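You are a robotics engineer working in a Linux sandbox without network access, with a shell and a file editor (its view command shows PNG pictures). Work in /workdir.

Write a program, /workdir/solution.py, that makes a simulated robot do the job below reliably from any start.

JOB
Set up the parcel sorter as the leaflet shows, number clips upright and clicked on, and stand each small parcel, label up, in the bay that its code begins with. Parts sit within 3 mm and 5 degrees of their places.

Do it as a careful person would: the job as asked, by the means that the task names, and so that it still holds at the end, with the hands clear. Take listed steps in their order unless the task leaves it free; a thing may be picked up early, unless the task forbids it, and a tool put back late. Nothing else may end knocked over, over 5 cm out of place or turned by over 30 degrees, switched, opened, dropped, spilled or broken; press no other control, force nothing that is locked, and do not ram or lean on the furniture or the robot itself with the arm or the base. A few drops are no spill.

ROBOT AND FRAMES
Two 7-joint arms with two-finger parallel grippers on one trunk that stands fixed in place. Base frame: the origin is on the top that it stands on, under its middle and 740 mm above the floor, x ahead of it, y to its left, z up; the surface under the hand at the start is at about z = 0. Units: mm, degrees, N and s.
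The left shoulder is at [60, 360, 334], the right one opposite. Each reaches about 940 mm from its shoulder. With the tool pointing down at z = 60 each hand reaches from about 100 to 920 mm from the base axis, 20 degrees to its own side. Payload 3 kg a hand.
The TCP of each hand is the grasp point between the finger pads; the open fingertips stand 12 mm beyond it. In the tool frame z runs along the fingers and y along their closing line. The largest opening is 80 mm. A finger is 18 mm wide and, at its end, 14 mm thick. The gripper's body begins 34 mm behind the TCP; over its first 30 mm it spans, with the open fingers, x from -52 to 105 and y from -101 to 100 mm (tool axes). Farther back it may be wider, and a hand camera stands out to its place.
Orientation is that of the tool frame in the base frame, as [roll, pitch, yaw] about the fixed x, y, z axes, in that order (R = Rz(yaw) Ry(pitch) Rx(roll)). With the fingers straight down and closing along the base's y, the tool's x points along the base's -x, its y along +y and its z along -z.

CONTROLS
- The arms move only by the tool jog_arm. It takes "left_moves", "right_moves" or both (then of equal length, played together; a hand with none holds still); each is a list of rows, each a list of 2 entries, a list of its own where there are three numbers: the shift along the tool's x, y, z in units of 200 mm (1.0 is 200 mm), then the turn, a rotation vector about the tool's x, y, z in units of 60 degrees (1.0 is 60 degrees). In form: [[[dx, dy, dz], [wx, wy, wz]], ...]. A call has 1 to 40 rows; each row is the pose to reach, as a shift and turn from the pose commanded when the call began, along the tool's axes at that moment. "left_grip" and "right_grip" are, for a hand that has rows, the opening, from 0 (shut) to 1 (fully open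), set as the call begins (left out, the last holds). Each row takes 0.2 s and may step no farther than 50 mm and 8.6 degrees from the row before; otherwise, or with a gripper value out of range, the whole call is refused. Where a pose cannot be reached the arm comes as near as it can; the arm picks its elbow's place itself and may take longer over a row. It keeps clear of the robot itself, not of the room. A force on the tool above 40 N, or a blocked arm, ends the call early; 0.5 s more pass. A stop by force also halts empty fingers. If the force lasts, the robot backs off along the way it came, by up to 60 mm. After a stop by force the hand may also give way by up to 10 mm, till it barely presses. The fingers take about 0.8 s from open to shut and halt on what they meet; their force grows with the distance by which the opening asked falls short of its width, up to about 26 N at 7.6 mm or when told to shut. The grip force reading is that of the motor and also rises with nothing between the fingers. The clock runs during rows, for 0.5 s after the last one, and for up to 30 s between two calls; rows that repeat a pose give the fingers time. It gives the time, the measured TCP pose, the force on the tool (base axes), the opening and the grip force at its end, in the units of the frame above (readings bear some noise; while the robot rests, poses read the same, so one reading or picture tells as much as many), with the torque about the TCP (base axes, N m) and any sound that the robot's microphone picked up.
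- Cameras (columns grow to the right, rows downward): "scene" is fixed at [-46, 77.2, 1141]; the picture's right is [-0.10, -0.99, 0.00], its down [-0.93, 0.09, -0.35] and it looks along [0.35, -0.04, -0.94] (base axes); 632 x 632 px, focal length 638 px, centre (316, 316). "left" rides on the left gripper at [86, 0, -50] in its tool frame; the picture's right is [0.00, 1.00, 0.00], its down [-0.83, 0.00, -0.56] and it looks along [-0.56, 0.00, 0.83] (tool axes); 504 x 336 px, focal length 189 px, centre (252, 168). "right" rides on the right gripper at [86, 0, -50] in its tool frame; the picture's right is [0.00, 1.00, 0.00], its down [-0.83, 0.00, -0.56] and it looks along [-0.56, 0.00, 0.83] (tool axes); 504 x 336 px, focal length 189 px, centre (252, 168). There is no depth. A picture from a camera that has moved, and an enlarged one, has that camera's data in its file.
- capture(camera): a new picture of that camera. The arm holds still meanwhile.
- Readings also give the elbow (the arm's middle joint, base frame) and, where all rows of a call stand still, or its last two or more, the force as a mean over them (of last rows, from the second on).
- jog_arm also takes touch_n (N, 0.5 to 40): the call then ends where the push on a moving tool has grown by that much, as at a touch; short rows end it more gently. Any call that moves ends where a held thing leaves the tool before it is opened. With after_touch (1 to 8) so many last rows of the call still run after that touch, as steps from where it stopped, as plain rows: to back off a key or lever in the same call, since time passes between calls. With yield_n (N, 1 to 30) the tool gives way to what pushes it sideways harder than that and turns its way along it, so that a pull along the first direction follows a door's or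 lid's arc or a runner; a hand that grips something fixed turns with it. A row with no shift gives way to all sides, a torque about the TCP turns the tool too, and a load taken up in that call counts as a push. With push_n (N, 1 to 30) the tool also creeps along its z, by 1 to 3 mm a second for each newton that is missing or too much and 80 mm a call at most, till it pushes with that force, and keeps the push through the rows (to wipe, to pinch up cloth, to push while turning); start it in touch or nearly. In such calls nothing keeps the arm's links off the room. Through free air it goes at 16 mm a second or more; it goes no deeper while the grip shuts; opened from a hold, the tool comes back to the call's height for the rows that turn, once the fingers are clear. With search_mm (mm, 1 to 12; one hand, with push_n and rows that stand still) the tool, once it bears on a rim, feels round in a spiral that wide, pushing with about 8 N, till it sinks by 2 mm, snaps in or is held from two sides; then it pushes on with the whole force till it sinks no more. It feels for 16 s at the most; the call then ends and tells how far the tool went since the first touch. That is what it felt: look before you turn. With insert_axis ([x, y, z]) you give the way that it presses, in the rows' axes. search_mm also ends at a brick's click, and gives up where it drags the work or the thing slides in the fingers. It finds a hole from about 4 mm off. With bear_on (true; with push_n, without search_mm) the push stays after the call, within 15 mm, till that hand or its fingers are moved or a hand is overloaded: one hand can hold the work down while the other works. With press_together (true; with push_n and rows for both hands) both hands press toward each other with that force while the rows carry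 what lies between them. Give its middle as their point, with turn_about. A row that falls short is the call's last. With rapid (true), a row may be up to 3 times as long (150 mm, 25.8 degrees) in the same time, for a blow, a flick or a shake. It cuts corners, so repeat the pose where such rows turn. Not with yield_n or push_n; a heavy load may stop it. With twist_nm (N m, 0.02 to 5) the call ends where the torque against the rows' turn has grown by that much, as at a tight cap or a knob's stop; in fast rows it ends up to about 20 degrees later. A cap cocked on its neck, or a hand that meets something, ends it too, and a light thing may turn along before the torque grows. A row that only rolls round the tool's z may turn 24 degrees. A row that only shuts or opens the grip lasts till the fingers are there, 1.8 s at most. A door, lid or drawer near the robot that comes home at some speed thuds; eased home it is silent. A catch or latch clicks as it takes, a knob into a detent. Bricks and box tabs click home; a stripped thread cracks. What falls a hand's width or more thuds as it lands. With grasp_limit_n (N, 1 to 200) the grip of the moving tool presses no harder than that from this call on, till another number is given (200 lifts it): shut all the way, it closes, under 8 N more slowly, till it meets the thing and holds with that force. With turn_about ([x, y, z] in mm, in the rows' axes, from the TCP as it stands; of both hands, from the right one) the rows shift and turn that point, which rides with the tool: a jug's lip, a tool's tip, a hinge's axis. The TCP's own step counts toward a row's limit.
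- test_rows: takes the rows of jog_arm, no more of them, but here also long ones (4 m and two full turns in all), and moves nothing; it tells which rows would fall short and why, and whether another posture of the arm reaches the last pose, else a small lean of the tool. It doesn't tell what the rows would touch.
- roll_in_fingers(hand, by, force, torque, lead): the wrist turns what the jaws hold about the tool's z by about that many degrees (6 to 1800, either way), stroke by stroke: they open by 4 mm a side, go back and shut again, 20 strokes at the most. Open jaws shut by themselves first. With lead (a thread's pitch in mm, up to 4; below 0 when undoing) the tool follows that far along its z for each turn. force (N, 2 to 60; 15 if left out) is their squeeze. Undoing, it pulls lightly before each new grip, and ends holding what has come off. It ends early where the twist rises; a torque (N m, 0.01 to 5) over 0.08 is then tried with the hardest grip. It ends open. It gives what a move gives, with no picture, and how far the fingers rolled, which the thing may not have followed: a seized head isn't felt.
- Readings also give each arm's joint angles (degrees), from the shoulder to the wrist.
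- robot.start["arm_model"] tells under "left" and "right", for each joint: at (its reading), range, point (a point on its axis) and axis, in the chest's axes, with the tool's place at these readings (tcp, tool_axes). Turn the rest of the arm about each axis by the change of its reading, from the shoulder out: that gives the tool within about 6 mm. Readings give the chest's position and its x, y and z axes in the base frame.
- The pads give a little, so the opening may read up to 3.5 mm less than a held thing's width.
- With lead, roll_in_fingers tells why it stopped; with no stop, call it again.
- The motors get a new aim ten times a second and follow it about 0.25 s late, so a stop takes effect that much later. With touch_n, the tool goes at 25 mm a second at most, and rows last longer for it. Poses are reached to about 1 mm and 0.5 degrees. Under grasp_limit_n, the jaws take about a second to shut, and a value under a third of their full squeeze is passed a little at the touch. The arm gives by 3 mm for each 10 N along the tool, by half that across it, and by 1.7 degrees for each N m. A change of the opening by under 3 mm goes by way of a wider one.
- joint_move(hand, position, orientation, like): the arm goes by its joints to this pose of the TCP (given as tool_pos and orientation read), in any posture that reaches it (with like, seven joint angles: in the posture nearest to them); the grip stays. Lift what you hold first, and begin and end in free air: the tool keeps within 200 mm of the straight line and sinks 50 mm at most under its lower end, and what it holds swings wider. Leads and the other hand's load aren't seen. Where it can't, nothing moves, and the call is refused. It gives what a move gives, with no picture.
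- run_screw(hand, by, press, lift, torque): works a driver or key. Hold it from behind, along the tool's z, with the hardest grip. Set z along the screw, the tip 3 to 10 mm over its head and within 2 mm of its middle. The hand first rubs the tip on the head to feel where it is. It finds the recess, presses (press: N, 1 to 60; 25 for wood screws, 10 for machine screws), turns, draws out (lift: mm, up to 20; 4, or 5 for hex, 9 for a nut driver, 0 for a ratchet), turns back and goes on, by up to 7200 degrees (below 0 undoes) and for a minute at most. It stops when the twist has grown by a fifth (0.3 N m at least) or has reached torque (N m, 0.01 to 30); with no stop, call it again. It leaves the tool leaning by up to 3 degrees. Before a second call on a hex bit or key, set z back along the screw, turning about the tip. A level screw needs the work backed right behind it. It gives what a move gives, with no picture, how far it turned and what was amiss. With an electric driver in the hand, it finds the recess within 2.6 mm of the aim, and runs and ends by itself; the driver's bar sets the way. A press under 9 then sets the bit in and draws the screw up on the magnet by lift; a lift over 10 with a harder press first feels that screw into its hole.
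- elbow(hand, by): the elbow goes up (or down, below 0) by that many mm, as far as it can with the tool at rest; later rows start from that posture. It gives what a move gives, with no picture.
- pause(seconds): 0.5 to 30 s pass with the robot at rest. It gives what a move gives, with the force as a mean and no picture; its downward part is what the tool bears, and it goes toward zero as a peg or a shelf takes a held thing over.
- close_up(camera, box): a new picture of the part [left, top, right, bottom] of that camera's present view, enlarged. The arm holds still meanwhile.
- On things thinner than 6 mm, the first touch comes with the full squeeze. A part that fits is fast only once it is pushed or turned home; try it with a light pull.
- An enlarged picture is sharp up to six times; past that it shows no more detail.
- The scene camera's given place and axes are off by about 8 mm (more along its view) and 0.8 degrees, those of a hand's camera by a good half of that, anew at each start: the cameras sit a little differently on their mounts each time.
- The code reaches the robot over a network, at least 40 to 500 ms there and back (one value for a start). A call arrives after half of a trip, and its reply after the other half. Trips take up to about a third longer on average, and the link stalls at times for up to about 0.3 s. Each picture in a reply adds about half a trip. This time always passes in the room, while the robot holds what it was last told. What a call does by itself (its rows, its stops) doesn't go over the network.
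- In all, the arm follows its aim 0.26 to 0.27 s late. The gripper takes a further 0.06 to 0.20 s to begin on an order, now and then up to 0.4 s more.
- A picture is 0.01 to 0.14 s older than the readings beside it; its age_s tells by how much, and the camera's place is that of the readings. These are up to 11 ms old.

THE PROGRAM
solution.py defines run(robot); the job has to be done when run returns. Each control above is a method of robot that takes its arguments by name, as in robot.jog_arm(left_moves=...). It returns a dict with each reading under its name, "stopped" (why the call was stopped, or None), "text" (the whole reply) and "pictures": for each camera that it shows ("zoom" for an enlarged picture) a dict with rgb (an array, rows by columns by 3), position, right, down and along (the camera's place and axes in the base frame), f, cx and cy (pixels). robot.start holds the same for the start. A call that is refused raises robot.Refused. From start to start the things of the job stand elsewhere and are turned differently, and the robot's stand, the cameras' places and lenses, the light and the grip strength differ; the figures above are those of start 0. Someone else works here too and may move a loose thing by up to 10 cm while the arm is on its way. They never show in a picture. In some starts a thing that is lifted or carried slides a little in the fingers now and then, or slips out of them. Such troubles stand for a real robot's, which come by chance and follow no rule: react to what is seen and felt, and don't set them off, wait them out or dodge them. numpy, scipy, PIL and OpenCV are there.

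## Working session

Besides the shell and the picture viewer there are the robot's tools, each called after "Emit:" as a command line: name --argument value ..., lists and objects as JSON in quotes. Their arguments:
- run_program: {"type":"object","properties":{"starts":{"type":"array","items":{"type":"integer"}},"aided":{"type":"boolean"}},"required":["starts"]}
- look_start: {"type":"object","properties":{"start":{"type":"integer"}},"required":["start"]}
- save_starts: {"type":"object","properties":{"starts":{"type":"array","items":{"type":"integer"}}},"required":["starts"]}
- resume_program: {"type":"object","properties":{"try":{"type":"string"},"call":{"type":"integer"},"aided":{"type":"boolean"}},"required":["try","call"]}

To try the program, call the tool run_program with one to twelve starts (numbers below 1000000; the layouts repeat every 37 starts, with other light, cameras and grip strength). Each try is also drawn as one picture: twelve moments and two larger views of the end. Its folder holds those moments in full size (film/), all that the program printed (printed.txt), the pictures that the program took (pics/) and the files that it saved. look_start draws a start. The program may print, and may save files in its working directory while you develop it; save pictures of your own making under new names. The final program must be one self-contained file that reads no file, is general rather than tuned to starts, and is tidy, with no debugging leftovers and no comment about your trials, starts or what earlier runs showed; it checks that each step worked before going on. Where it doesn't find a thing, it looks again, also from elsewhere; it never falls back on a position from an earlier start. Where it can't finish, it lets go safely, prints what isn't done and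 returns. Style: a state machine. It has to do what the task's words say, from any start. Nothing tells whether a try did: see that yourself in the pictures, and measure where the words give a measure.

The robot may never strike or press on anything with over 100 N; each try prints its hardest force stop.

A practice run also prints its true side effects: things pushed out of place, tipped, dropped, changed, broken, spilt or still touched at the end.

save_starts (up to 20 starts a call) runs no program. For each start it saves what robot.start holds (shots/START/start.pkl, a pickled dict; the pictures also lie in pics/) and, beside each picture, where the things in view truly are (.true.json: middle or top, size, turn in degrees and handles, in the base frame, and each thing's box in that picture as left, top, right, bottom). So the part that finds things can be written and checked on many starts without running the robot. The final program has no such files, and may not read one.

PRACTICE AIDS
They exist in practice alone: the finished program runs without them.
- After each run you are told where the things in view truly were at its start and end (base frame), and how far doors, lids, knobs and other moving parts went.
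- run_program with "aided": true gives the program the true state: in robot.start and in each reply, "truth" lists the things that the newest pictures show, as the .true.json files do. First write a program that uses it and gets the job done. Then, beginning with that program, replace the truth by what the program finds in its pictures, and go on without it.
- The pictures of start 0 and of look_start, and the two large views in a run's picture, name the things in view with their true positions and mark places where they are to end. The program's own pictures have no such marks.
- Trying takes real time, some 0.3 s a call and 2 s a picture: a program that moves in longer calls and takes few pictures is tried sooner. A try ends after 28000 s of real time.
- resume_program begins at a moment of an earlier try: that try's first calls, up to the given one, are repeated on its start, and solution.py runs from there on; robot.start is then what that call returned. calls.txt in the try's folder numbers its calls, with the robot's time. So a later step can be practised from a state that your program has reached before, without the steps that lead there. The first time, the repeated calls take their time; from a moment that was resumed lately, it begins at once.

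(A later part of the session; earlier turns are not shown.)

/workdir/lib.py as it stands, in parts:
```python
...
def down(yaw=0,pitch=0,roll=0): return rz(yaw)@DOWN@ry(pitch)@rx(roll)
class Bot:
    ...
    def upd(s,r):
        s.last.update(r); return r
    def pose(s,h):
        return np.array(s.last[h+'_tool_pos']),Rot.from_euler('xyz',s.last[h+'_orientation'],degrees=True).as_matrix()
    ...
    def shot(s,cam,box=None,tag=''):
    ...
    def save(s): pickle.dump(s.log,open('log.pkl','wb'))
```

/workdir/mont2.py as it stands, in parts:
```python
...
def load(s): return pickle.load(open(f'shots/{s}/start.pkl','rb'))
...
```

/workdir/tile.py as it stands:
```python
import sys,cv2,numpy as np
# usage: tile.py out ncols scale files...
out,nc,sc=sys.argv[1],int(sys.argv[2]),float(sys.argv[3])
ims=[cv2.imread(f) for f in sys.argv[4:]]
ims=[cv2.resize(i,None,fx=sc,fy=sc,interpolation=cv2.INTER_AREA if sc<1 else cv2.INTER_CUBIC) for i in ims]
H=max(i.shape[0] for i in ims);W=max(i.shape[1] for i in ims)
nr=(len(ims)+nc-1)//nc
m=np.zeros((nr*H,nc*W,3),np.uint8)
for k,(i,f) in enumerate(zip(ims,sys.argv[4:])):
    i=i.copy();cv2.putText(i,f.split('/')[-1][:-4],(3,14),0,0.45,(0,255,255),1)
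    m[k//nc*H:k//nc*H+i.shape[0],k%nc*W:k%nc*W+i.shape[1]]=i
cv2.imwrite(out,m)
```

Emit:
run_program --starts '[14]' --aided true

```text
start 14: the program ran to its end; ended at 11 s after 14 calls; force stops 0; side effects: none; picture: runs/004_start14/film.png
truly, at the start (base frame, mm): short divider middle [296.0, 452.0, 22.0], turned 0.0 degrees; short divider middle [296.0, 414.0, 22.0], turned 0.0 degrees; short divider middle [296.0, 376.0, 22.0], turned 0.0 degrees; short divider middle [296.0, 338.0, 22.0], turned 0.0 degrees; long divider middle [466.0, 105.0, 22.0], turned -90.0 degrees; small parcel middle [210.0, -389.0, 31.0], turned -145.0 degrees; small parcel middle [507.0, -329.0, 36.0], turned -93.0 degrees; small parcel middle [143.0, 29.0, 28.0], turned 29.0 degrees; small parcel middle [510.0, -187.0, 34.0], turned 163.0 degrees; small parcel middle [365.0, -194.0, 29.0], turned 93.0 degrees; small parcel middle [97.0, -235.0, 38.0], turned 153.0 degrees; number clip middle [586.0, 423.0, 10.0], turned 82.0 degrees; number clip middle [520.0, 357.0, 10.0], turned -155.0 degrees; number clip middle [76.0, 156.0, 10.0], turned -97.0 degrees; number clip middle [458.0, 491.0, 10.0], turned 148.0 degrees; number clip middle [414.0, 319.0, 10.0], turned 99.0 degrees
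truly, at the end (base frame, mm): short divider middle [296.0, 452.0, 22.0], turned 0.0 degrees; short divider middle [296.0, 414.0, 22.0], turned 0.0 degrees; short divider middle [296.0, 376.0, 22.0], turned 0.0 degrees; short divider middle [296.0, 338.0, 22.0], turned 0.0 degrees; long divider middle [466.0, 105.0, 22.0], turned -90.0 degrees; small parcel middle [210.0, -389.0, 31.0], turned -145.0 degrees; small parcel middle [507.0, -329.0, 36.0], turned -93.0 degrees; small parcel middle [143.0, 29.0, 28.0], turned 29.0 degrees; small parcel middle [510.0, -187.0, 34.0], turned 163.0 degrees; small parcel middle [365.0, -194.0, 29.0], turned 93.0 degrees; small parcel middle [97.0, -235.0, 38.0], turned 153.0 degrees; number clip middle [586.0, 423.0, 10.0], turned 82.0 degrees; number clip middle [520.0, 357.0, 10.0], turned -155.0 degrees; number clip middle [76.0, 156.0, 10.0], turned -97.0 degrees; number clip middle [458.0, 491.0, 10.0], turned 148.0 degrees; number clip middle [414.0, 319.0, 10.0], turned 99.0 degrees
: [0.03, -0.01, 0.01], 'right_width': 80.2, 'right_grip_force': 0.1, 'right_joint angles': [5.2, -24.8, 3.5, 149.2, 1.8, 55.6, 7.3], 'right_elbow': [2.1, -357.7, 657.7], 'chest position': [0.2, 0.1, 334.1], 'chest axes': [[1.0, 0.0, 0.0], [0.0, 1.0, 0.0], [0.0, 0.0, 1.0]], 'truth': [{'name': 'short divider', 'centre': [296.0, 452.0, 22.0], 'size': [148.0, 5.0, 36.0], 'yaw': 0.0, 'tilt': 0, 'foot_top_z': [4.0, 40.0]}, {'name': 'short divider', 'centre': [296.0, 414.0, 22.0], 'size': [148.0, 5.0, 36.0], 'yaw': 0.0, 'tilt': 0, 'foot_top_z': [4.0, 40.0]}, {'name': 'short divider', 'centre': [296.0, 376.0, 22.0], 'size': [148.0, 5.0, 36.0], 'yaw': 0.0, 'tilt': 0, 'foot_top_z': [4.0, 40.0]}, {'name': 'short divider', 'centre': [296.0, 338.0, 22.0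], 'size': [148.0, 5.0, 36.0], 'yaw': 0.0, 'tilt': 0, 'foot_top_z': [4.0, 40.0]}, {'name': 'long divider', 'centre': [466.0, 105.0, 22.0], 'size': [344.0, 5.0, 36.0], 'yaw': -90.0, 'tilt': 0, 'foot_top_z': [4.0, 40.0]}, {'name': 'small parcel', 'centre': [210.0, -389.0, 31.0], 'size': [89.0, 53.0, 62.0], 'yaw': -145.0, 'tilt': 0, 'foot_top_z': [0.0, 62.0]}, {'name': 'small parcel', 'centre': [507.0, -329.0, 36.0], 'size': [83.0, 49.0, 72.0], 'yaw': -93.0, 'tilt': 0, 'foot_top_z': [0.0, 72.0]}, {'name': 'small parcel', 'centre': [143.0, 29.0, 28.0], 'size': [91.0, 48.0, 55.0], 'yaw': 29.0, 'tilt': 0, 'foot_top_z': [0.0, 55.0]}, {'name': 'small parcel', 'centre': [510.0, -187.0, 34.0], 'size': [85.0, 54.0, 68.0], 'yaw': 163.0, 'tilt': 0, 'foot_top_z': [0.0, 68.0]}, {'name': 'small parcel', 'centre': [365.0, -194.0, 29.0], 'size': [81.0, 51.0, 58.0], 'yaw': 93.0, 'tilt': 0, 'foot_top_z': [0.0, 58.0]}, {'name': 'small parcel', 'centre': [97.0, -235.0, 38.0], 'size': [88.0, 50.0, 76.0], 'yaw': 153.0, 'tilt': 0, 'foot_top_z': [0.0, 76.0]}, {'name': 'number clip', 'centre': [586.0, 423.0, 10.0], 'size': [28.0, 17.0, 20.0], 'yaw': 82.0, 'tilt': 0, 'foot_top_z': [0.0, 20.0]}, {'name': 'number clip', 'centre': [520.0, 357.0, 10.0], 'size': [28.0, 17.0, 20.0], 'yaw': -155.0, 'tilt': 0, 'foot_top_z': [0.0, 20.0]}, {'name': 'number clip', 'centre': [76.0, 156.0, 10.0], 'size': [28.0, 17.0, 20.0], 'yaw': -97.0, 'tilt': 0, 'foot_top_z': [0.0, 20.0]}, {'name': 'number clip', 'centre': [458.0, 491.0, 10.0], 'size': [28.0, 17.0, 20.0], 'yaw': 148.0, 'tilt': 0, 'foot_top_z': [0.0, 20.0]}, {'name': 'number clip', 'centre': [414.0, 319.0, 10.0], 'size': [28.0, 17.0, 20.0], 'yaw': 99.0, 'tilt': 0, 'foot_top_z': [0.0, 20.0]}], 'pictures': {}}
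```

```bash
cd /workdir; ls runs/004_start14 runs/004_start14/pics; cut -c1-420 runs/004_start14/printed.txt; python3 tile.py v/a.png 3 1.25 $(ls runs/004_start14/pics/*.png | tail -7)
```

```text
runs/004_start14:
calls.txt
film
film.png
log.pkl
pics
printed.txt
solution.py

runs/004_start14/pics:
000_left.json
000_left.png
000_right.json
000_right.png
000_scene.json
000_scene.png
004_left.json
004_left.png
006_zoom.json
006_zoom.png
008_left.json
008_left.png
009_zoom.json
009_zoom.png
011_left.json
011_left.png
012_zoom.json
012_zoom.png
013_scene.json
013_scene.png
/workdir/runs/004_start14 ['Refused', 'start']
[{'name': 'short divider', 'centre': [296.0, 452.0, 22.0], 'size': [148.0, 5.0, 36.0], 'yaw': 0.0, 'tilt': 0, 'foot_top_z': [4.0, 40.0]}, {'name': 'short divider', 'centre': [296.0, 414.0, 22.0], 'size': [148.0, 5.0, 36.0], 'yaw': 0.0, 'tilt': 0, 'foot_top_z': [4.0, 40.0]}, {'name': 'short divider', 'centre': [296.0, 376.0, 22.0], 'size': [148.0, 5.0, 36.0], 'yaw': 0.0, 'tilt': 0, 'foot_top_z': [4.0, 40.0]}, {'name':
go right [ 450. -300.  300.] err [-1.3 -0.4 -0.7] [-0.  -0.1 -0. ] F [0.3, 0.5, -0.4] w 80.2 None t 2.2 real 2.1 []
t: 2.2
left_tool_pos: [446.4, 500.1, 365.9]
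left_orientation: [-180.0, 0.0, -180.0]
left_ft_force: [0.7, -0.3, -0.1]
left_moment: [0.02, 0.0, -0.04]
left_width: 80.0
left_grip_force: 0.0
left_joint angles: [-19.5, -25.4, -0.4, 139.5, -0.2, 65.9, -19.8]
left_elbow: [3.3, 340.9, 654.8]
right_tool_pos: [448.7, -300.4, 299.3]
right_orientation: [-180.0, 0.1, 180.0]
right_ft_force: [0.3, 0.5, -0.4]
right_moment: [-0.02, 0.0, 0.01]
right_width: 80.2
right_grip_force: 0.0
right_joint angles: [5.2, -25.0, 3.5, 149.4, 1.7, 55.4, 7.3]
right_elbow: [1.9, -359.3, 653.8]
right joints allow a turn about the tool's z of: [160.0, -260.0]
chest position: [0.1, 0.1, 334.1]
chest axes: [[1.0, -0.0001, 0.0], [0.0001, 1.0, 0.0], [0.0, 0.0, 1.0]]
dict_keys(['stopped', 'text', 't', 'left_tool_pos', 'left_orientation', 'left_ft_force', 'left_moment', 'left_width', 'left_grip_force', 'left_joint angles', 'left_elbow', 'right_tool_pos', 'right_orientation', 'right_ft_force', 'right_moment', 'right_width', 'right_grip_force', 'right_joint angles', 'right_elbow', "right joints allow a turn about the tool's z of", 'chest position', 'chest axes', 'truth', 'pictures']
go left [330. 105. 200.] err [1.4 1.5 1.3] [ 0.27 -0.1   0.23] F [-0.4, 0.3, 0.6] w 80.0 None t 5.2 real 3.1 []
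shot left None real 1.5 (336, 504, 3)
go left [330. 105. 200.] err [-0.1 -1.  -0.2] [-0.27  0.1  -0.33] F [-0.6, 0.0, 0.3] w 80.0 None t 6.2 real 0.8 []
shot left [126, 50, 378, 218] real 0.6 (336, 504, 3)
go left [250. 200. 100.] err [ 10.  -14.   10.7] [-0.1 -3.3  0.1] F [0.3, 0.4, -0.5] w 80.0 None t 8.1 real 1.9 []
shot left None real 0.8 (336, 504, 3)
shot left [126, 100, 378, 268] real 0.7 (336, 504, 3)
go left [250. 200. 100.] err [  8.6 -11.2   7.7] [ 0.  -1.9  0.1] F [-0.1, -0.3, 0.7] w 0.0 None t 9.6 real 1.6 []
shot left None real 0.8 (336, 504, 3)
shot left [190, 200, 316, 284] real 0.6 (336, 504, 3)
shot scene None real 1.1 (632, 632, 3)
left hand would fall short: row 2 (row 2: the arm would meet the robot's body; short by 546.0 mm and 0.0 degrees; no clear posture reaches the last pose from here; it does with the tool turned by [8.0, -29.0, 0.0] degrees about the base axes)
{'stopped': None, 'text': 't: 11.0\nleft_tool_pos: [258.6, 188.8, 107.7]\nleft_orientation: [-180.0, 1.9, -179.9]\nleft_ft_force: [-0.5, -0.2, -0.6]\nleft_mean force: [0.09, 0.0, 0.12]\nleft_moment: [0.0, 0.0, 0.05]\nleft_width: 0.0\nleft_grip_force: 15.2\nleft_joint angles: [-15.2, -73.2, 91.7, 173.8, 90.0, 71.2, -8.7]\nleft_elbow: [-210.3, 202.8, 422.8]\nright_tool_pos: [449.2, -300.3, 299.3]\nright_orientation: [-
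```

View /workdir/v/a.png

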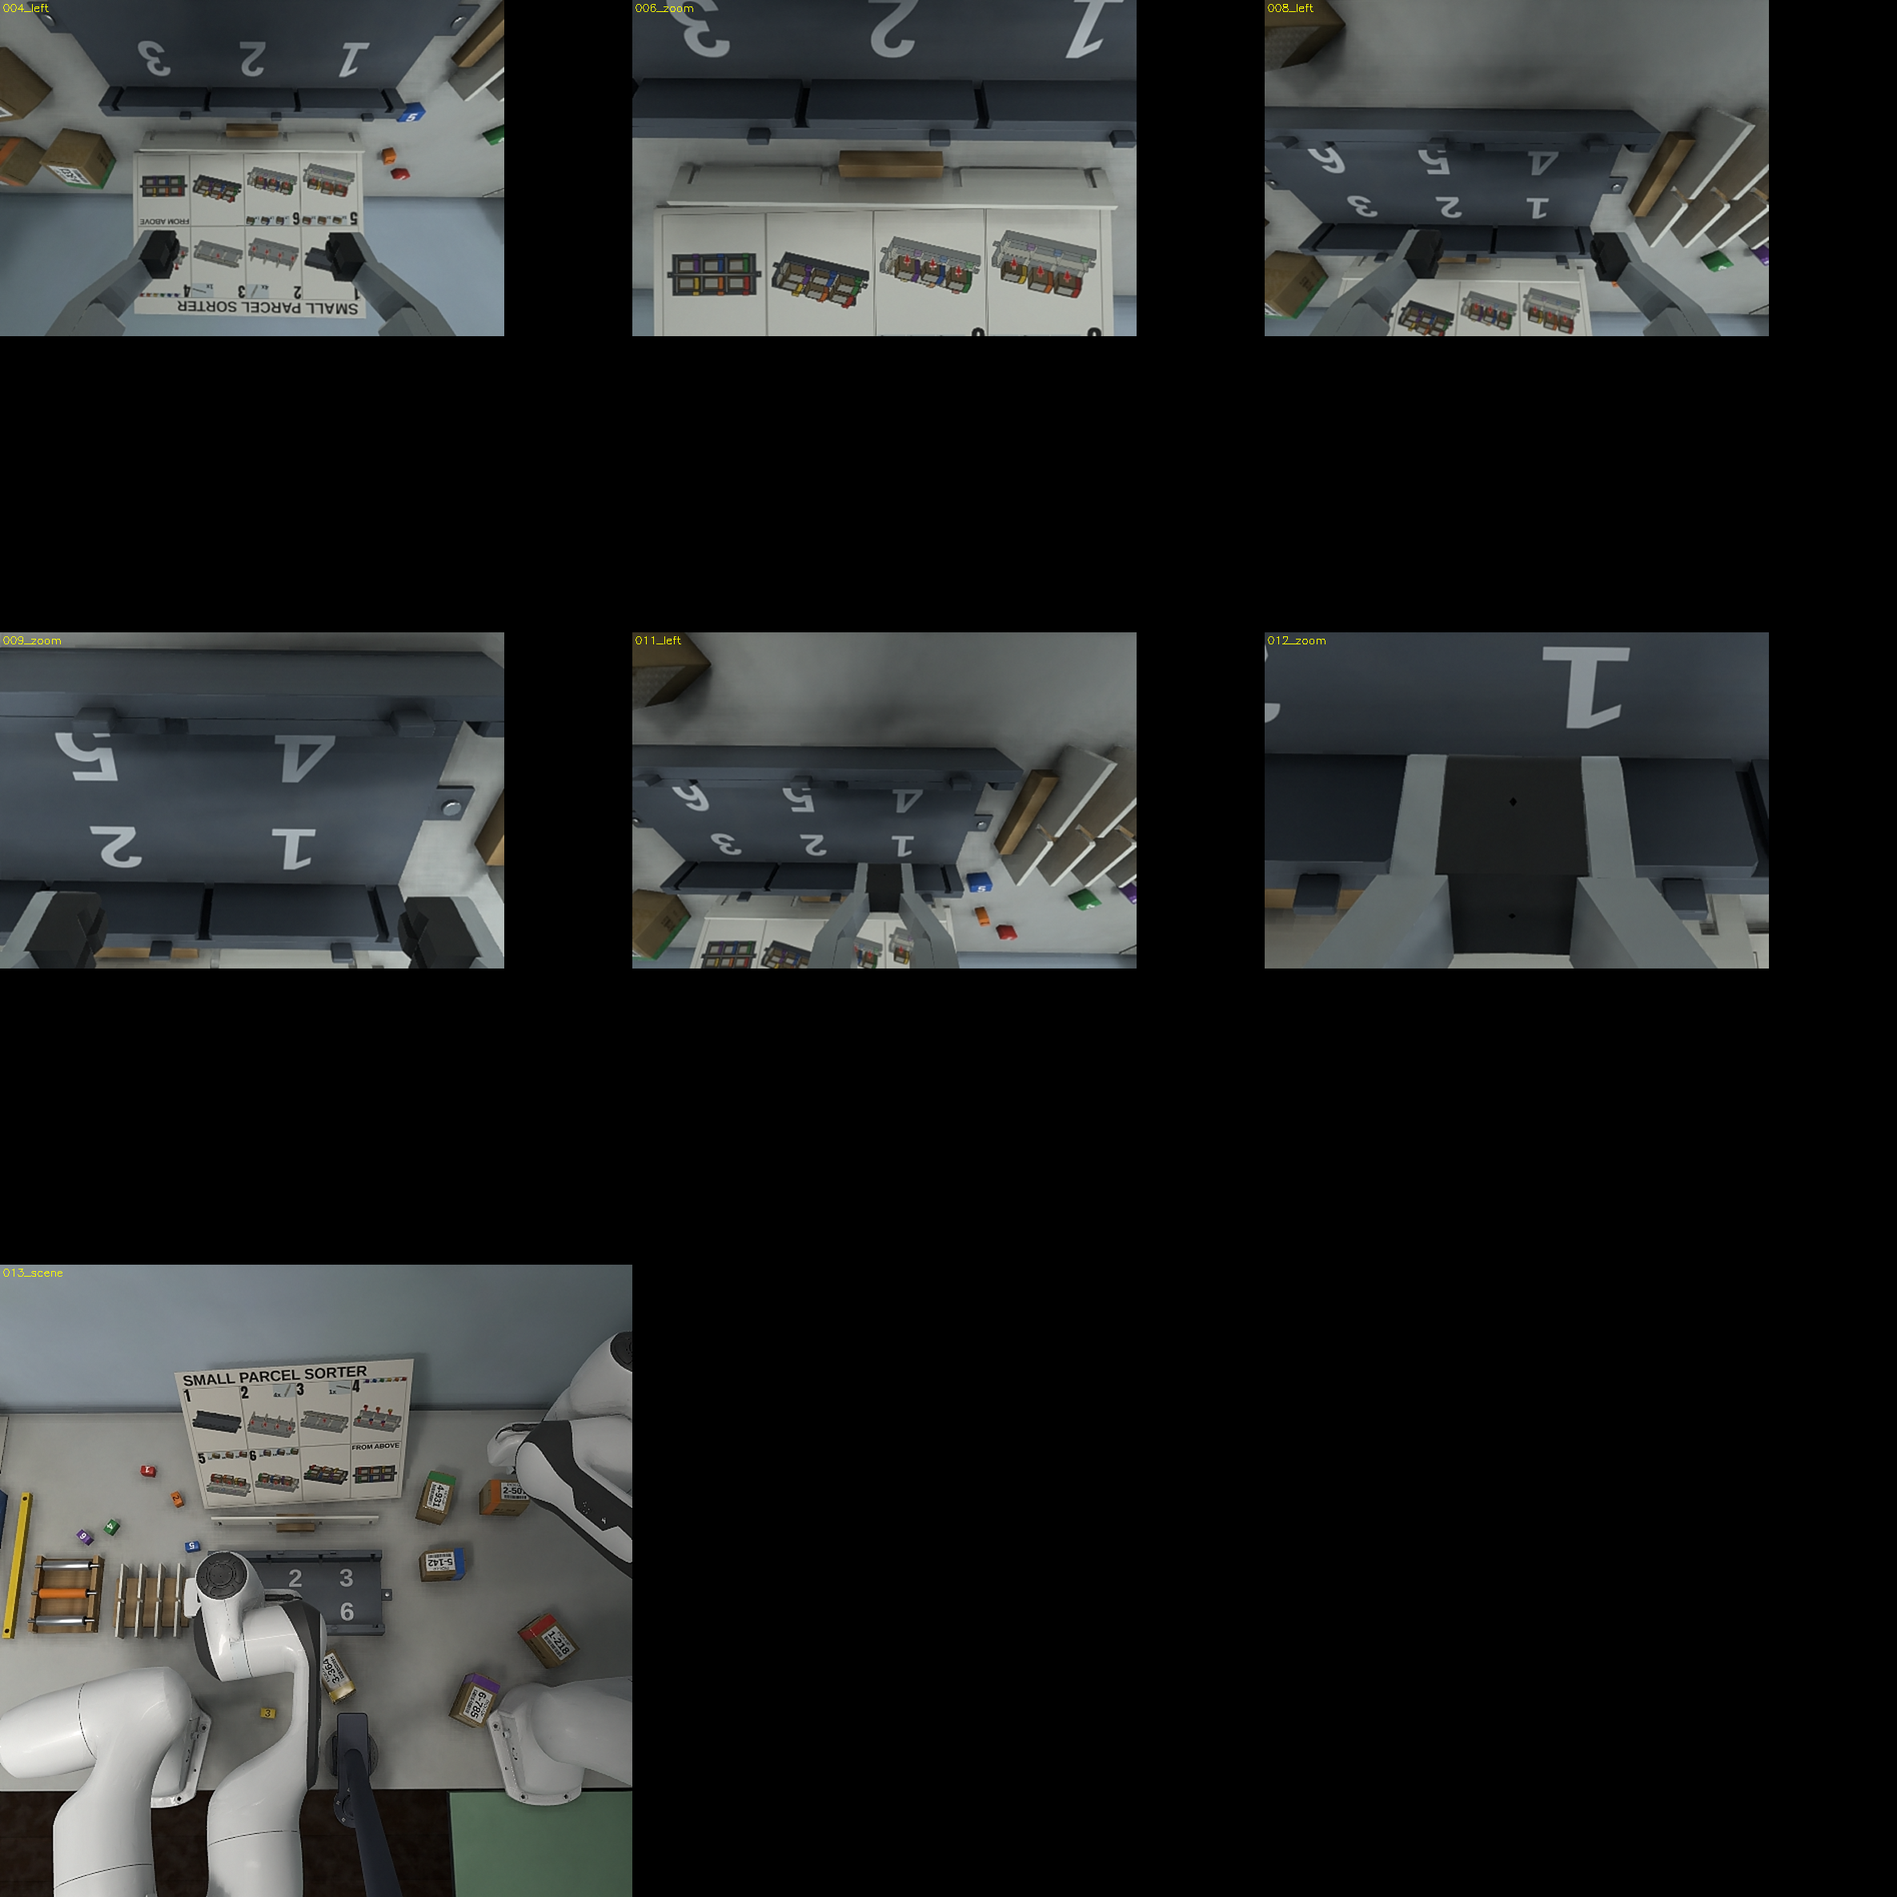

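```bash
cd /workdir; cat > kin.py <<'E'
import numpy as np
from scipy.spatial.transform import Rotation as Rot
class Chain:
    def __init__(s,model,chest):
        s.at=np.radians(model['at']); s.lim=np.radians(model['range'])
        s.pt=np.array(model['point'])+chest; a=np.array(model['axis']); s.ax=a/np.linalg.norm(a,axis=1)[:,None]
        s.tcp=np.array(model['tcp'])+chest; s.R0=Rot.from_matrix(np.array(model['tool_axes']).T).as_matrix()
        s.K=np.array([np.cross(np.eye(3),a) for a in s.ax]); s.K2=s.K@s.K
    def fk(s,q):
        q=np.atleast_2d(q); n=len(q)
        R=np.broadcast_to(np.eye(3),(n,3,3)); t=np.zeros((n,3)); P=np.empty((n,7,3)); A=np.empty((n,7,3))
        d=q-s.at; sn=np.sin(d); cs=1-np.cos(d)
        for i in range(7):
            P[:,i]=R@s.pt[i]+t; A[:,i]=R@s.ax[i]
            R=R@(np.eye(3)+sn[:,i,None,None]*s.K[i]+cs[:,i,None,None]*s.K2[i]); t=P[:,i]-R@s.pt[i]
        return R@s.tcp+t,R@s.R0,P,A
    def ik(s,p,R,q0,it=30):
        p=np.atleast_2d(p); R=R.reshape(-1,3,3); q=np.array(np.broadcast_to(q0,(len(p),7)))
        free=[0,1,3,4,5,6]
        for _ in range(it):
            x,X,P,A=s.fk(q)
            e=np.hstack([(p-x)/300,Rot.from_matrix(R@X.transpose(0,2,1)).as_rotvec()])
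            J=np.concatenate([np.cross(A,x[:,None]-P)/300,A],2)[:,free]
            dq=np.linalg.solve(J@J.transpose(0,2,1)+1e-3*np.eye(6),J@e[...,None])[...,0]
            dq*=np.minimum(1,0.5/(np.abs(dq).max(1,keepdims=True)+1e-9))
            q[:,free]+=dq
            q[:,:6]=np.clip(q[:,:6],s.lim[:6,0],s.lim[:6,1])
        mid=s.lim[6].mean(); q[:,6]=(q[:,6]-mid+np.pi)%(2*np.pi)-np.pi+mid
        ok=np.abs(e).max(1)<3e-3
        return q,ok,np.degrees(np.minimum(q-s.lim[:,0],s.lim[:,1]-q)).min(1)
    def solve(s,p,R):
        p=np.atleast_2d(p); R=R.reshape(-1,3,3)
        q0=np.tile(np.radians([0,10,0,130,0,40,-45.]),(len(p),1))
        az=np.arctan2(p[:,1]-s.pt[0,1],p[:,0]-s.pt[0,0])
        q0[:,0]=az*s.ax[0,2]
        x,X,P,A=s.fk(q0)
        E=R@X.transpose(0,2,1)
        q0[:,6]+=np.arctan2(E[:,1,0]-E[:,0,1],E[:,0,0]+E[:,1,1])*np.sign(A[:,6,2])
        return s.ik(p,R,q0)
E
cat > t.py <<'E'
from lib import *; from kin import *
d=pickle.load(open('shots/14/start.pkl','rb'))
C={h:Chain(d['arm_model'][h],np.array(d['chest position'])) for h in('left','right')}
for s in range(0,37,3):
    e=pickle.load(open(f'shots/{s}/start.pkl','rb'))
    for h in C:
        x,X,_,_=C[h].fk(np.radians(e[h+'_joint angles'])); print(s,h,x[0]-e[h+'_tool_pos'],e[h+'_joint angles'],e[h+'_orientation'],e['chest position'])
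c=C['right']
t=time.time()
for z in (12,50,150,300):
  for pitch in(-20,0,20,35):
    r=np.arange(100,1000,10.); p=np.c_[60+r,r*0-360,r*0+z]
    q,ok,m=c.solve(p,np.array([down(0,pitch)]*len(r)))
    g=ok&(m>4)
    print(z,pitch,r[g].min(),r[g].max(),np.degrees(q[g][0]),down(0,pitch)[:,2])
print(time.time()-t)
for h in C:
  for yaw in range(-180,180,45):
    q,ok,m=C[h].solve(np.array([296,0,50.]),down(yaw)); print(h,yaw,ok,m,np.degrees(q[0]))
E
python3 t.py
```

```text
0 left [ 0.49  0.25 -0.13] [-11.4, -11.0, 0.1, 142.9, 0.0, 48.1, -11.3] [-180.0, 0.0, 180.0] [-0.1, -0.0, 334.1]
0 right [-0.    0.18  0.26] [29.1, 13.0, 5.8, 97.9, -1.4, 69.2, 35.2] [180.0, 0.0, 180.0] [-0.1, -0.0, 334.1]
3 left [0.75 0.18 0.07] [-23.3, -26.6, -2.1, 141.1, -1.0, 65.5, -24.7] [-180.0, 0.0, 180.0] [-0.1, 0.0, 333.8]
3 right [ 0.81 -0.82  0.7 ] [29.9, 14.7, 4.9, 102.4, -1.4, 62.9, 35.3] [180.0, 0.0, -180.0] [-0.1, 0.0, 333.8]
6 left [ 0.25 -0.53 -0.02] [-20.8, -23.7, 0.2, 144.0, 0.1, 59.7, -20.7] [-180.0, 0.0, -180.0] [-0.0, 0.1, 333.9]
6 right [-0.03  0.09 -0.19] [33.5, 11.2, 4.4, 112.6, -1.0, 56.3, 38.4] [-180.0, 0.0, 180.0] [-0.0, 0.1, 333.9]
9 left [ 0.56 -0.03  0.38] [-18.3, -28.3, 1.7, 157.6, 1.1, 50.7, -17.4] [180.0, 0.0, -180.0] [-0.2, -0.2, 333.9]
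9 right [ 0.07 -0.13 -0.13] [32.4, 18.5, 4.7, 97.1, -1.6, 64.5, 37.5] [180.0, 0.0, -179.9] [-0.2, -0.2, 333.9]
12 left [ 0.2  -0.17 -0.05] [-17.4, -21.7, 0.5, 140.2, 0.2, 61.5, -17.1] [180.0, 0.0, 180.0] [-0.1, 0.1, 334.0]
12 right [ 0.02  0.12 -0.47] [32.8, 19.5, 4.5, 99.1, -1.7, 61.5, 37.8] [-180.0, 0.0, 180.0] [-0.1, 0.1, 334.0]
15 left [ 0.27  0.24 -0.34] [0.4, -14.0, 18.1, 139.8, 5.4, 53.7, 14.9] [180.0, 0.0, -180.0] [0.1, -0.1, 333.8]
15 right [ 0.11 -0.38 -0.33] [16.5, -6.4, 5.4, 130.7, 0.7, 55.7, 21.4] [180.0, 0.0, -179.9] [0.1, -0.1, 333.8]
18 left [ 0.31 -0.12  0.6 ] [33.5, 18.8, 7.3, 97.6, -2.6, 63.7, 41.6] [-180.0, 0.0, -180.0] [-0.2, -0.0, 334.1]
18 right [-0.37  0.23 -0.72] [-30.6, -31.3, -0.2, 146.2, -0.1, 65.2, -30.7] [-180.0, 0.0, 180.0] [-0.2, -0.0, 334.1]
21 left [ 0.61  0.24 -0.6 ] [36.3, 16.6, 3.9, 92.8, -1.2, 70.7, 40.5] [180.0, 0.0, 180.0] [0.1, -0.0, 334.0]
21 right [ 0.32 -0.02  0.4 ] [-19.1, -20.3, 0.7, 144.8, 0.3, 55.5, -18.6] [180.0, 0.0, 180.0] [0.1, -0.0, 334.0]
24 left [ 0.44  0.1  -0.4 ] [6.4, 1.3, 4.8, 117.6, -0.1, 61.1, 11.3] [180.0, 0.0, 180.0] [-0.1, 0.1, 334.2]
24 right [ 0.5  -0.12  0.51] [11.1, 6.5, 5.2, 117.2, -0.7, 56.3, 16.7] [-180.0, 0.0, 180.0] [-0.1, 0.1, 334.2]
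27 left [ 0.18  0.19 -0.11] [19.3, -7.5, 4.7, 126.5, 0.7, 61.0, 23.7] [180.0, 0.0, 180.0] [-0.2, 0.1, 334.2]
27 right [ 0.46 -0.02 -0.09] [4.6, -0.7, 2.7, 124.1, 0.0, 56.6, 7.2] [180.0, 0.0, -180.0] [-0.2, 0.1, 334.2]
30 left [0.62 0.33 0.59] [-26.0, -25.3, -0.2, 139.4, -0.1, 65.8, -26.1] [180.0, 0.0, -180.0] [0.2, -0.1, 333.8]
30 right [-0.04  0.12  0.25] [0.6, 0.9, -0.6, 132.0, 0.0, 47.1, 0.0] [-180.0, 0.0, -180.0] [0.2, -0.1, 333.8]
33 left [0.71 0.08 0.16] [38.0, 6.8, 4.8, 115.0, -0.7, 58.2, 43.2] [-180.0, 0.0, 180.0] [-0.0, -0.1, 333.9]
33 right [0.22 0.08 0.22] [-89.1, -18.3, 0.3, 146.5, 0.1, 51.8, -88.9] [-180.0, 0.0, -180.0] [-0.0, -0.1, 333.9]
36 left [ 0.13  0.49 -0.01] [-16.2, -21.6, 0.3, 138.5, 0.1, 63.1, -15.9] [180.0, 0.0, -180.0] [-0.1, -0.1, 334.0]
36 right [-0.02  0.06 -0.44] [36.3, 11.3, 4.7, 102.4, -1.0, 66.4, 41.3] [180.0, 0.0, 180.0] [-0.1, -0.1, 334.0]
12 -20 410.0 850.0 [ -0.02  29.62   0.   158.35  -0.01 -27.97  -0.  ] [ 0.34  0.   -0.94]
12 0 300.0 790.0 [ -0.02  17.75   0.   168.98   0.01  -6.73  -0.02] [ 0.  0. -1.]
12 20 230.0 720.0 [ -0.03  12.95   0.   169.39  -0.03  17.66   0.02] [-0.34  0.   -0.94]
12 35 170.0 660.0 [ -0.03  14.19   0.   169.29  -0.03  31.53   0.01] [-0.57  0.   -0.82]
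50 -20 360.0 860.0 [ -0.03  18.94   0.   169.43  -0.01 -28.36  -0.  ] [ 0.34  0.   -0.94]
50 0 320.0 800.0 [ -0.03   8.14   0.   168.41  -0.02   3.45   0.  ] [ 0.  0. -1.]
50 20 240.0 730.0 [ -0.03   2.96   0.   169.95  -0.02  27.09   0.  ] [-0.34  0.   -0.94]
50 35 180.0 670.0 [ -0.03   4.09   0.   169.99  -0.02  40.92   0.01] [-0.57  0.   -0.82]
150 -20 390.0 870.0 [  0.01  -6.64   0.   169.67   0.12  -3.02  -0.1 ] [ 0.34  0.   -0.94]
150 0 330.0 800.0 [ -0.02 -15.9    0.   168.66   0.    27.24  -0.01] [ 0.  0. -1.]
150 20 250.0 730.0 [ -0.02 -20.4    0.   168.93  -0.01  51.47  -0.  ] [-0.34  0.   -0.94]
150 35 190.0 670.0 [ -0.02 -19.73   0.   169.31  -0.01  65.41  -0.  ] [-0.57  0.   -0.82]
300 -20 350.0 860.0 [ -0.02 -45.23   0.   169.94   0.01  35.3   -0.02] [ 0.34  0.   -0.94]
300 0 250.0 780.0 [ -0.03 -58.36   0.   169.73   0.    68.64  -0.01] [ 0.  0. -1.]
300 20 160.0 700.0 [ -0.03 -62.94   0.   168.96  -0.01  93.98  -0.01] [-0.34  0.   -0.94]
300 35 100.0 640.0 [ -0.03 -63.26   0.   169.75  -0.01 108.52  -0.02] [-0.57  0.   -0.82]
1.221379280090332
left -180 [ True] [24.77] [  56.78   17.31    0.    149.23    0.02   13.46 -123.23]
left -135 [ True] [24.77] [ 56.78  17.31   0.   149.23   0.02  13.46 -78.23]
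left -90 [ True] [24.77] [ 56.78  17.31   0.   149.23   0.02  13.46 -33.23]
left -45 [ True] [24.77] [ 56.79  17.31   0.   149.23   0.02  13.46  11.77]
left 0 [ True] [24.77] [ 56.79  17.31   0.   149.23   0.02  13.46  56.78]
left 45 [ True] [17.22] [ 56.79  17.31   0.   149.23   0.02  13.46 101.78]
left 90 [ True] [-4.22] [  56.79   17.31    0.    149.22    0.02   13.46 -213.22]
left 135 [ True] [24.78] [  56.79   17.31    0.    149.22    0.02   13.46 -168.23]
right -180 [ True] [24.76] [  56.76   17.32    0.    149.24   -0.     13.44 -123.22]
right -135 [ True] [24.76] [  56.76   17.32    0.    149.24   -0.     13.44 -168.22]
right -90 [ True] [-4.22] [  56.76   17.32    0.    149.24   -0.     13.44 -213.22]
right -45 [ True] [17.22] [ 56.76  17.32   0.   149.24  -0.    13.44 101.78]
right 0 [ True] [24.76] [ 56.76  17.32   0.   149.24  -0.    13.44  56.78]
right 45 [ True] [24.76] [ 56.76  17.32   0.   149.24  -0.    13.44  11.78]
right 90 [ True] [24.76] [ 56.76  17.32   0.   149.24  -0.    13.44 -33.22]
right 135 [ True] [24.76] [ 56.76  17.32   0.   149.24  -0.    13.44 -78.22]
```

```bash
cd /workdir; cat >> lib.py <<'E'
from kin import Chain
CAM_P=np.array([86,0,-50.]); CAM_R=np.array([[0,1,0],[-0.8272,0,-0.5619],[-0.5619,0,0.8272]]).T
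def look(target,dist,az,el):
    """tool pose whose camera looks at target; az heading of the view, el below horizontal"""
    R=down(az,el-55.81)
    c=np.array(target,float)-dist*(R@CAM_R[:,2])
    return c-R@CAM_P,R
def chains(start): return {h:Chain(start['arm_model'][h],np.array(start['chest position'])) for h in('left','right')}
def travel(b,C,h,p,R,grip=None,**kw):
    c=C[h]; q0=np.radians(b.last[h+'_joint angles']); q1,ok,m=c.solve(np.array(p,float),R)
    print('travel',h,np.array(p),np.degrees(q1[0]),ok,m)
    if not ok[0] or m[0]<2: return None
    n=200; q=q0+(q1[0]-q0)*np.linspace(0,1,n)[:,None]
    x,X,_,_=c.fk(q); x+=(np.array(p)-x[-1])
    p0,R0=b.pose(h)
    d=np.maximum(np.linalg.norm(np.diff(x,axis=0),axis=1)/45,Rot.from_matrix(X[1:]@X[:-1].transpose(0,2,1)).magnitude()/np.radians(7.5))
    cum=np.r_[0,np.cumsum(d)]; k=max(1,int(np.ceil(cum[-1]*1.05))); idx=np.searchsorted(cum,np.linspace(0,cum[-1],k+1)[1:]-1e-9)
    X[-1]=R
    rows=[[(R0.T@(x[i]-p0)/200).tolist(),(Rot.from_matrix(R0.T@X[i]).as_rotvec(degrees=True)/60).tolist()] for i in idx]
    rows+=[rows[-1]]*2
    a={h+'_moves':rows[:40]}
    if grip is not None: a[h+'_grip']=grip/80
    r=b.upd(b.r.jog_arm(**a,**kw)); qq,Q=b.pose(h)
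    print('  ->',len(rows),'err',qq-p,Rot.from_matrix(Q@R.T).as_rotvec(degrees=True),r[h+'_joint angles'],r['stopped'],r['t'])
    if len(rows)>40: return travel(b,C,h,p,R)
    return r
E
cat > solution.py <<'E'
import sys,os; sys.path.insert(0,'/workdir')
from lib import *
def run(robot):
    b=Bot(robot); C=chains(robot.start)
    y0=55
    travel(b,C,'left',[400,450,300],down(0))
    T=np.array([296,y0,4.])
    for k,(tg,d,az,el) in enumerate([(T,330,0,85),(T,250,0,80),(T,250,60,80),(T,250,120,80),(T,280,170,75),(T,250,-35,85),(T,260,80,55),
              (T+[75,0,30],170,0,55),(T+[75,104,30],170,10,55),(T+[75,-104,30],170,0,80),(T+[-75,0,30],170,175,55),(T+[-75,104,30],170,175,60),(T+[0,156,30],190,90,60),(T+[-75,52,30],150,90,85),(T+[75,52,30],150,90,85),
              (T+[0,250,30],200,90,60),(T+[0,250,30],200,90,85),(T+[170,0,20],220,0,50)]):
        p,R=look(tg,d,az,el)
        if travel(b,C,'right',p,R) is None: continue
        b.shot('right',tag=k)
        b.shot('right',[126,84,378,252] if k<7 else [189,126,315,210],tag=k)
    # gripper views
    travel(b,C,'right',[400,-250,300],down(0))
    for yaw in(0,-90,-180):
        travel(b,C,'left',[400,130,250],down(yaw),grip=40)
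        p,R=look([400,130,300],330,90,15)
        travel(b,C,'right',p,R)
        b.shot('right',tag='grip');b.shot('right',[150,100,354,236],tag='grip')
        b.log[-1]['other']=b.pose('left');b.log[-2]['other']=b.pose('left')
    b.save()
E
```

```text
(no output)
```

Emit:
run_program --starts '[4]'

```text
start 4: the program ran to its end; ended at 89 s after 65 calls; force stops 0; side effects: none; picture: runs/005_start4/film.png
truly, at the start (base frame, mm): short divider middle [296.0, 402.0, 22.0], turned 0.0 degrees; short divider middle [296.0, 364.0, 22.0], turned 0.0 degrees; short divider middle [296.0, 326.0, 22.0], turned 0.0 degrees; short divider middle [296.0, 288.0, 22.0], turned 0.0 degrees; long divider middle [466.0, 55.0, 22.0], turned -90.0 degrees; small parcel middle [526.0, -384.0, 31.0], turned 25.0 degrees; small parcel middle [311.0, -320.0, 36.0], turned -8.0 degrees; small parcel middle [175.0, -206.0, 28.0], turned 89.0 degrees; small parcel middle [521.0, -223.0, 34.0], turned 106.0 degrees; small parcel middle [423.0, -179.0, 29.0], turned 96.0 degrees; small parcel middle [370.0, -432.0, 38.0], turned 112.0 degrees; number clip middle [434.0, 157.0, 10.0], turned 57.0 degrees; number clip middle [453.0, 353.0, 10.0], turned -153.0 degrees; number clip middle [465.0, 422.0, 10.0], turned 64.0 degrees; number clip middle [562.0, 335.0, 10.0], turned 158.0 degrees; number clip middle [128.0, 64.0, 10.0], turned -61.0 degrees
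truly, at the end (base frame, mm): short divider middle [296.0, 402.0, 22.0], turned 0.0 degrees; short divider middle [296.0, 364.0, 22.0], turned 0.0 degrees; short divider middle [296.0, 326.0, 22.0], turned 0.0 degrees; short divider middle [296.0, 288.0, 22.0], turned 0.0 degrees; long divider middle [466.0, 55.0, 22.0], turned -90.0 degrees; small parcel middle [526.0, -384.0, 31.0], turned 25.0 degrees; small parcel middle [311.0, -320.0, 36.0], turned -8.0 degrees; small parcel middle [175.0, -206.0, 28.0], turned 89.0 degrees; small parcel middle [521.0, -223.0, 34.0], turned 106.0 degrees; small parcel middle [423.0, -179.0, 29.0], turned 96.0 degrees; small parcel middle [370.0, -432.0, 38.0], turned 112.0 degrees; number clip middle [434.0, 157.0, 10.0], turned 57.0 degrees; number clip middle [453.0, 353.0, 10.0], turned -153.0 degrees; number clip middle [465.0, 422.0, 10.0], turned 64.0 degrees; number clip middle [562.0, 335.0, 10.0], turned 158.0 degrees; number clip middle [128.0, 64.0, 10.0], turned -61.0 degrees
 -14.8] None 59.3
shot right None real 1.4 (336, 504, 3)
shot right [189, 126, 315, 210] real 0.9 (336, 504, 3)
travel right [296.   287.13 151.06] [ 70.26  38.17   0.    89.24  -1.7   56.54 -18.75] [ True] [60.83]
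  -> 6 err [-1.2  -1.13 -2.86] [0.09 0.   0.  ] [52.1, 40.5, 22.5, 89.3, -18.8, 57.8, -9.1] None 62.0
shot right None real 1.2 (336, 504, 3)
shot right [189, 126, 315, 210] real 1.1 (336, 504, 3)
travel right [296.   338.27 147.65] [ 73.89  78.89   0.    15.41  -8.11 113.36 -17.35] [False] [9.41]
travel right [415.21  55.   151.5 ] [ 49.95  14.27   0.   130.73  -8.52  31.54  57.08] [ True] [43.27]
  -> 15 err [1.99 1.5  0.8 ] [-0.    0.11  0.1 ] [46.4, 14.5, 3.5, 130.2, -9.9, 31.9, 57.9] None 66.4
shot right None real 1.5 (336, 504, 3)
shot right [189, 126, 315, 210] real 0.9 (336, 504, 3)
travel right [ 400 -250  300] [ 17.92 -32.11   0.   154.87   0.    57.24  17.93] [ True] [19.13]
  -> 11 err [-0.2 -1.4 -0.6] [ 0.1 -0.3 -0.1] [31.5, -33.2, -13.5, 155.1, -8.8, 57.4, 25.0] None 70.1
travel left [400 130 250] [ 34.07 -17.01   0.   150.3    0.    46.71  34.07] [ True] [23.7]
  -> 10 err [-4.   1.7  0.9] [-0. -0.  0.] [11.2, -19.4, 23.4, 150.8, 10.3, 47.6, 26.4] None 72.8
travel right [400.   -90.98 403.79] [ 27.36 -32.26   0.   147.26  46.08  53.7  -87.21] [ True] [26.74]
  -> 16 err [0.7  1.88 0.41] [-0.11  0.08  0.07] [73.9, -43.8, -40.9, 150.0, 8.0, 40.4, -59.5] None 76.8
shot right None real 1.3 (336, 504, 3)
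shot right [150, 100, 354, 236] real 2.1 (336, 504, 3)
travel left [400 130 250] [ 34.07 -17.01   0.   150.3    0.    46.71 -55.93] [ True] [23.7]
  -> 15 err [ 0.5 -0.4 -1.3] [-0.1 -0.2  0. ] [24.2, -17.1, 10.1, 150.4, 4.1, 46.3, -58.9] None 81.3
travel right [400.   -90.98 403.79] [ 27.36 -32.26   0.   147.26  46.08  53.7  -87.21] [ True] [26.74]
  -> 3 err [1.   0.28 0.51] [-0.11  0.15  0.13] [73.7, -43.9, -41.0, 150.1, 8.0, 40.5, -59.6] None 82.7
shot right None real 1.0 (336, 504, 3)
shot right [150, 100, 354, 236] real 1.1 (336, 504, 3)
travel left [400 130 250] [  34.07  -17.01    0.    150.3     0.     46.71 -145.93] [ True] [23.7]
  -> 15 err [ 0.4  0.7 -1.3] [0.2 0.2 0.1] [36.3, -16.7, -2.4, 150.2, -1.0, 46.8, -145.2] None 87.2
travel right [400.   -90.98 403.79] [ 27.36 -32.26   0.   147.26  46.08  53.7  -87.21] [ True] [26.74]
  -> 3 err [-0.6  -1.02  0.31] [ 0.39 -0.3   0.04] [73.4, -44.6, -40.9, 150.8, 7.9, 39.8, -59.9] None 88.6
shot right None real 1.2 (336, 504, 3)
shot right [150, 100, 354, 236] real 1.1 (336, 504, 3)
```

```bash
cd /workdir; grep -v shot runs/005_start4/printed.txt | head -36; python3 tile.py v/a.png 4 0.95 $(ls runs/005_start4/pics/*zoom.png | tail -14|head -11); python3 tile.py v/b.png 3 1.25 $(ls runs/005_start4/pics/*right.png | tail -3) $(ls runs/005_start4/pics/*zoom.png | tail -3)
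```

```text
travel left [400 450 300] [-14.82 -33.3    0.   155.74   0.    57.56 -14.82] [ True] [18.26]
  -> 6 err [ 2.5 -1.4  2. ] [-0. -0.  0.] [-8.9, -33.2, -5.5, 155.2, -3.6, 57.9, -11.6] None 2.0
travel right [317.95  55.   247.15] [ 50.24   6.45   0.   122.52  23.2   72.14  38.9 ] [ True] [51.48]
  -> 9 err [-1.15 -2.5   2.45] [ 0.09  0.11 -0.15] [33.4, 6.1, 17.0, 123.1, 21.7, 71.8, 40.1] None 4.6
travel right [310.56  55.   169.35] [ 53.03  11.18   0.   128.83  22.9   57.28  37.62] [ True] [45.17]
  -> 4 err [ 1.64  3.3  -0.65] [-0.18  0.01 -0.02] [35.6, 12.3, 17.8, 128.3, 18.7, 56.3, 40.9] None 6.8
travel right [303.28  67.61 169.35] [ 60.31  16.77   0.   119.15   0.14  68.27   0.24] [ True] [54.85]
  -> 11 err [-0.18 -0.31 -1.85] [0.26 0.06 0.02] [39.0, 18.0, 22.1, 119.4, -6.3, 68.0, 5.2] None 10.5
travel right [288.72  67.61 169.35] [ 67.64  11.3    0.   128.63 -22.61  57.53 -37.17] [ True] [45.37]
  -> 11 err [-0.72 -1.11  0.25] [-0.22 -0.44  0.02] [40.9, 12.7, 27.5, 128.3, -29.1, 59.9, -32.3] None 14.1
travel right [303.55  53.67 198.97] [ 62.79  -0.71   0.   142.78 -31.92  36.42 -81.53] [ True] [31.22]
  -> 10 err [-0.25  0.23  1.13] [0.14 0.27 0.13] [34.5, -1.1, 28.3, 142.9, -30.7, 36.1, -82.6] None 17.6
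travel right [319.69  38.41 167.46] [ 49.58   6.37   0.   138.08  41.7   46.87  52.47] [ True] [35.92]
  -> 32 err [ 0.71 -0.21 -2.46] [-0.07  0.06 -0.25] [28.5, 7.1, 21.2, 138.4, 39.0, 45.1, 54.4] None 25.4
travel right [285.16  -6.47 168.21] [ 57.45  -4.95   0.   152.92   0.6   31.28 -23.06] [ True] [21.08]
  -> 19 err [0.24 0.37 1.39] [ 0.15 -0.23  0.1 ] [32.9, -5.7, 25.2, 153.0, 5.1, 31.3, -26.4] None 30.6
travel right [360.2   55.   124.48] [ 54.18  14.12   0.   135.48  -1.32  29.93  55.32] [ True] [38.52]
  -> 14 err [-1.6   1.   -0.58] [ 0.    0.01 -0.1 ] [37.5, 14.8, 16.2, 135.4, -9.4, 30.2, 61.4] None 34.9
travel right [360.36 157.12 124.48] [ 59.93  25.13   0.   117.35  -1.03  37.01  50.76] [ True] [56.65]
  -> 5 err [-0.86  0.88 -0.98] [-0.23  0.17 -0.  ] [44.5, 26.4, 15.8, 116.8, -12.2, 38.0, 58.3] None 37.4
travel right [399.45 -49.   120.57] [ 37.95  15.58   0.   130.78  18.03  54.52  24.74] [ True] [43.22]
  -> 8 err [ 4.45 -3.1   2.63] [ 0.27 -0.09  0.18] [20.3, 16.1, 17.0, 130.8, 12.3, 53.8, 28.2] None 40.5
travel right [231.76  54.06 124.48] [  67.4     6.26    0.    147.31    1.72   26.68 -109.13] [ True] [26.69]
  -> 27 err [-1.76  1.64 -2.48] [-0.3   0.02  0.  ] [19.7, 10.1, 45.6, 146.7, -14.3, 27.5, -97.3] None 47.3
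travel right [223.87 158.75 125.08] [ 72.96  17.99   0.   129.2   -7.71  32.17 -95.52] [ True] [44.8]
  -> 5 err [-1.87 -1.45  1.62] [ 0.29 -0.14 -0.18] [35.1, 22.3, 37.2, 128.5, -30.5, 35.9, -79.5] None 49.8
travel right [296.   198.12 142.4 ] [ 67.39  25.85   0.   111.67  -2.23  46.37 -21.01] [ True] [62.33]
  -> 14 err [ 1.1  -0.52 -1.5 ] [-0.21  0.2   0.29] [45.9, 28.1, 22.7, 111.1, -16.3, 48.0, -12.2] None 54.0
travel right [221.   144.63  97.84] [ 74.7   31.89   0.   107.51  -7.92  69.1  -10.58] [ True] [66.49]
  -> 6 err [-0.2   2.47  2.36] [ 0.09 -0.17 -0.1 ] [55.5, 34.0, 21.2, 106.5, -19.4, 71.7, -2.4] None 56.7
travel right [371.   144.63  97.84] [ 62.31  40.15   0.    93.2  -13.68  73.44 -20.64] [ True] [58.85]
  -> 6 err [ 0.   -0.53 -0.94] [-0.11  0.26 -0.05] [49.2, 41.6, 15.8, 92.5, -23.4, 76.0, -14.8] None 59.3
travel right [296.   287.13 151.06] [ 70.26  38.17   0.    89.24  -1.7   56.54 -18.75] [ True] [60.83]
  -> 6 err [-1.2  -1.13 -2.86] [0.09 0.   0.  ] [52.1, 40.5, 22.5, 89.3, -18.8, 57.8, -9.1] None 62.0
travel right [296.   338.27 147.65] [ 73.89  78.89   0.    15.41  -8.11 113.36 -17.35] [False] [9.41]
travel right [415.21  55.   151.5 ] [ 49.95  14.27   0.   130.73  -8.52  31.54  57.08] [ True] [43.27]
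```

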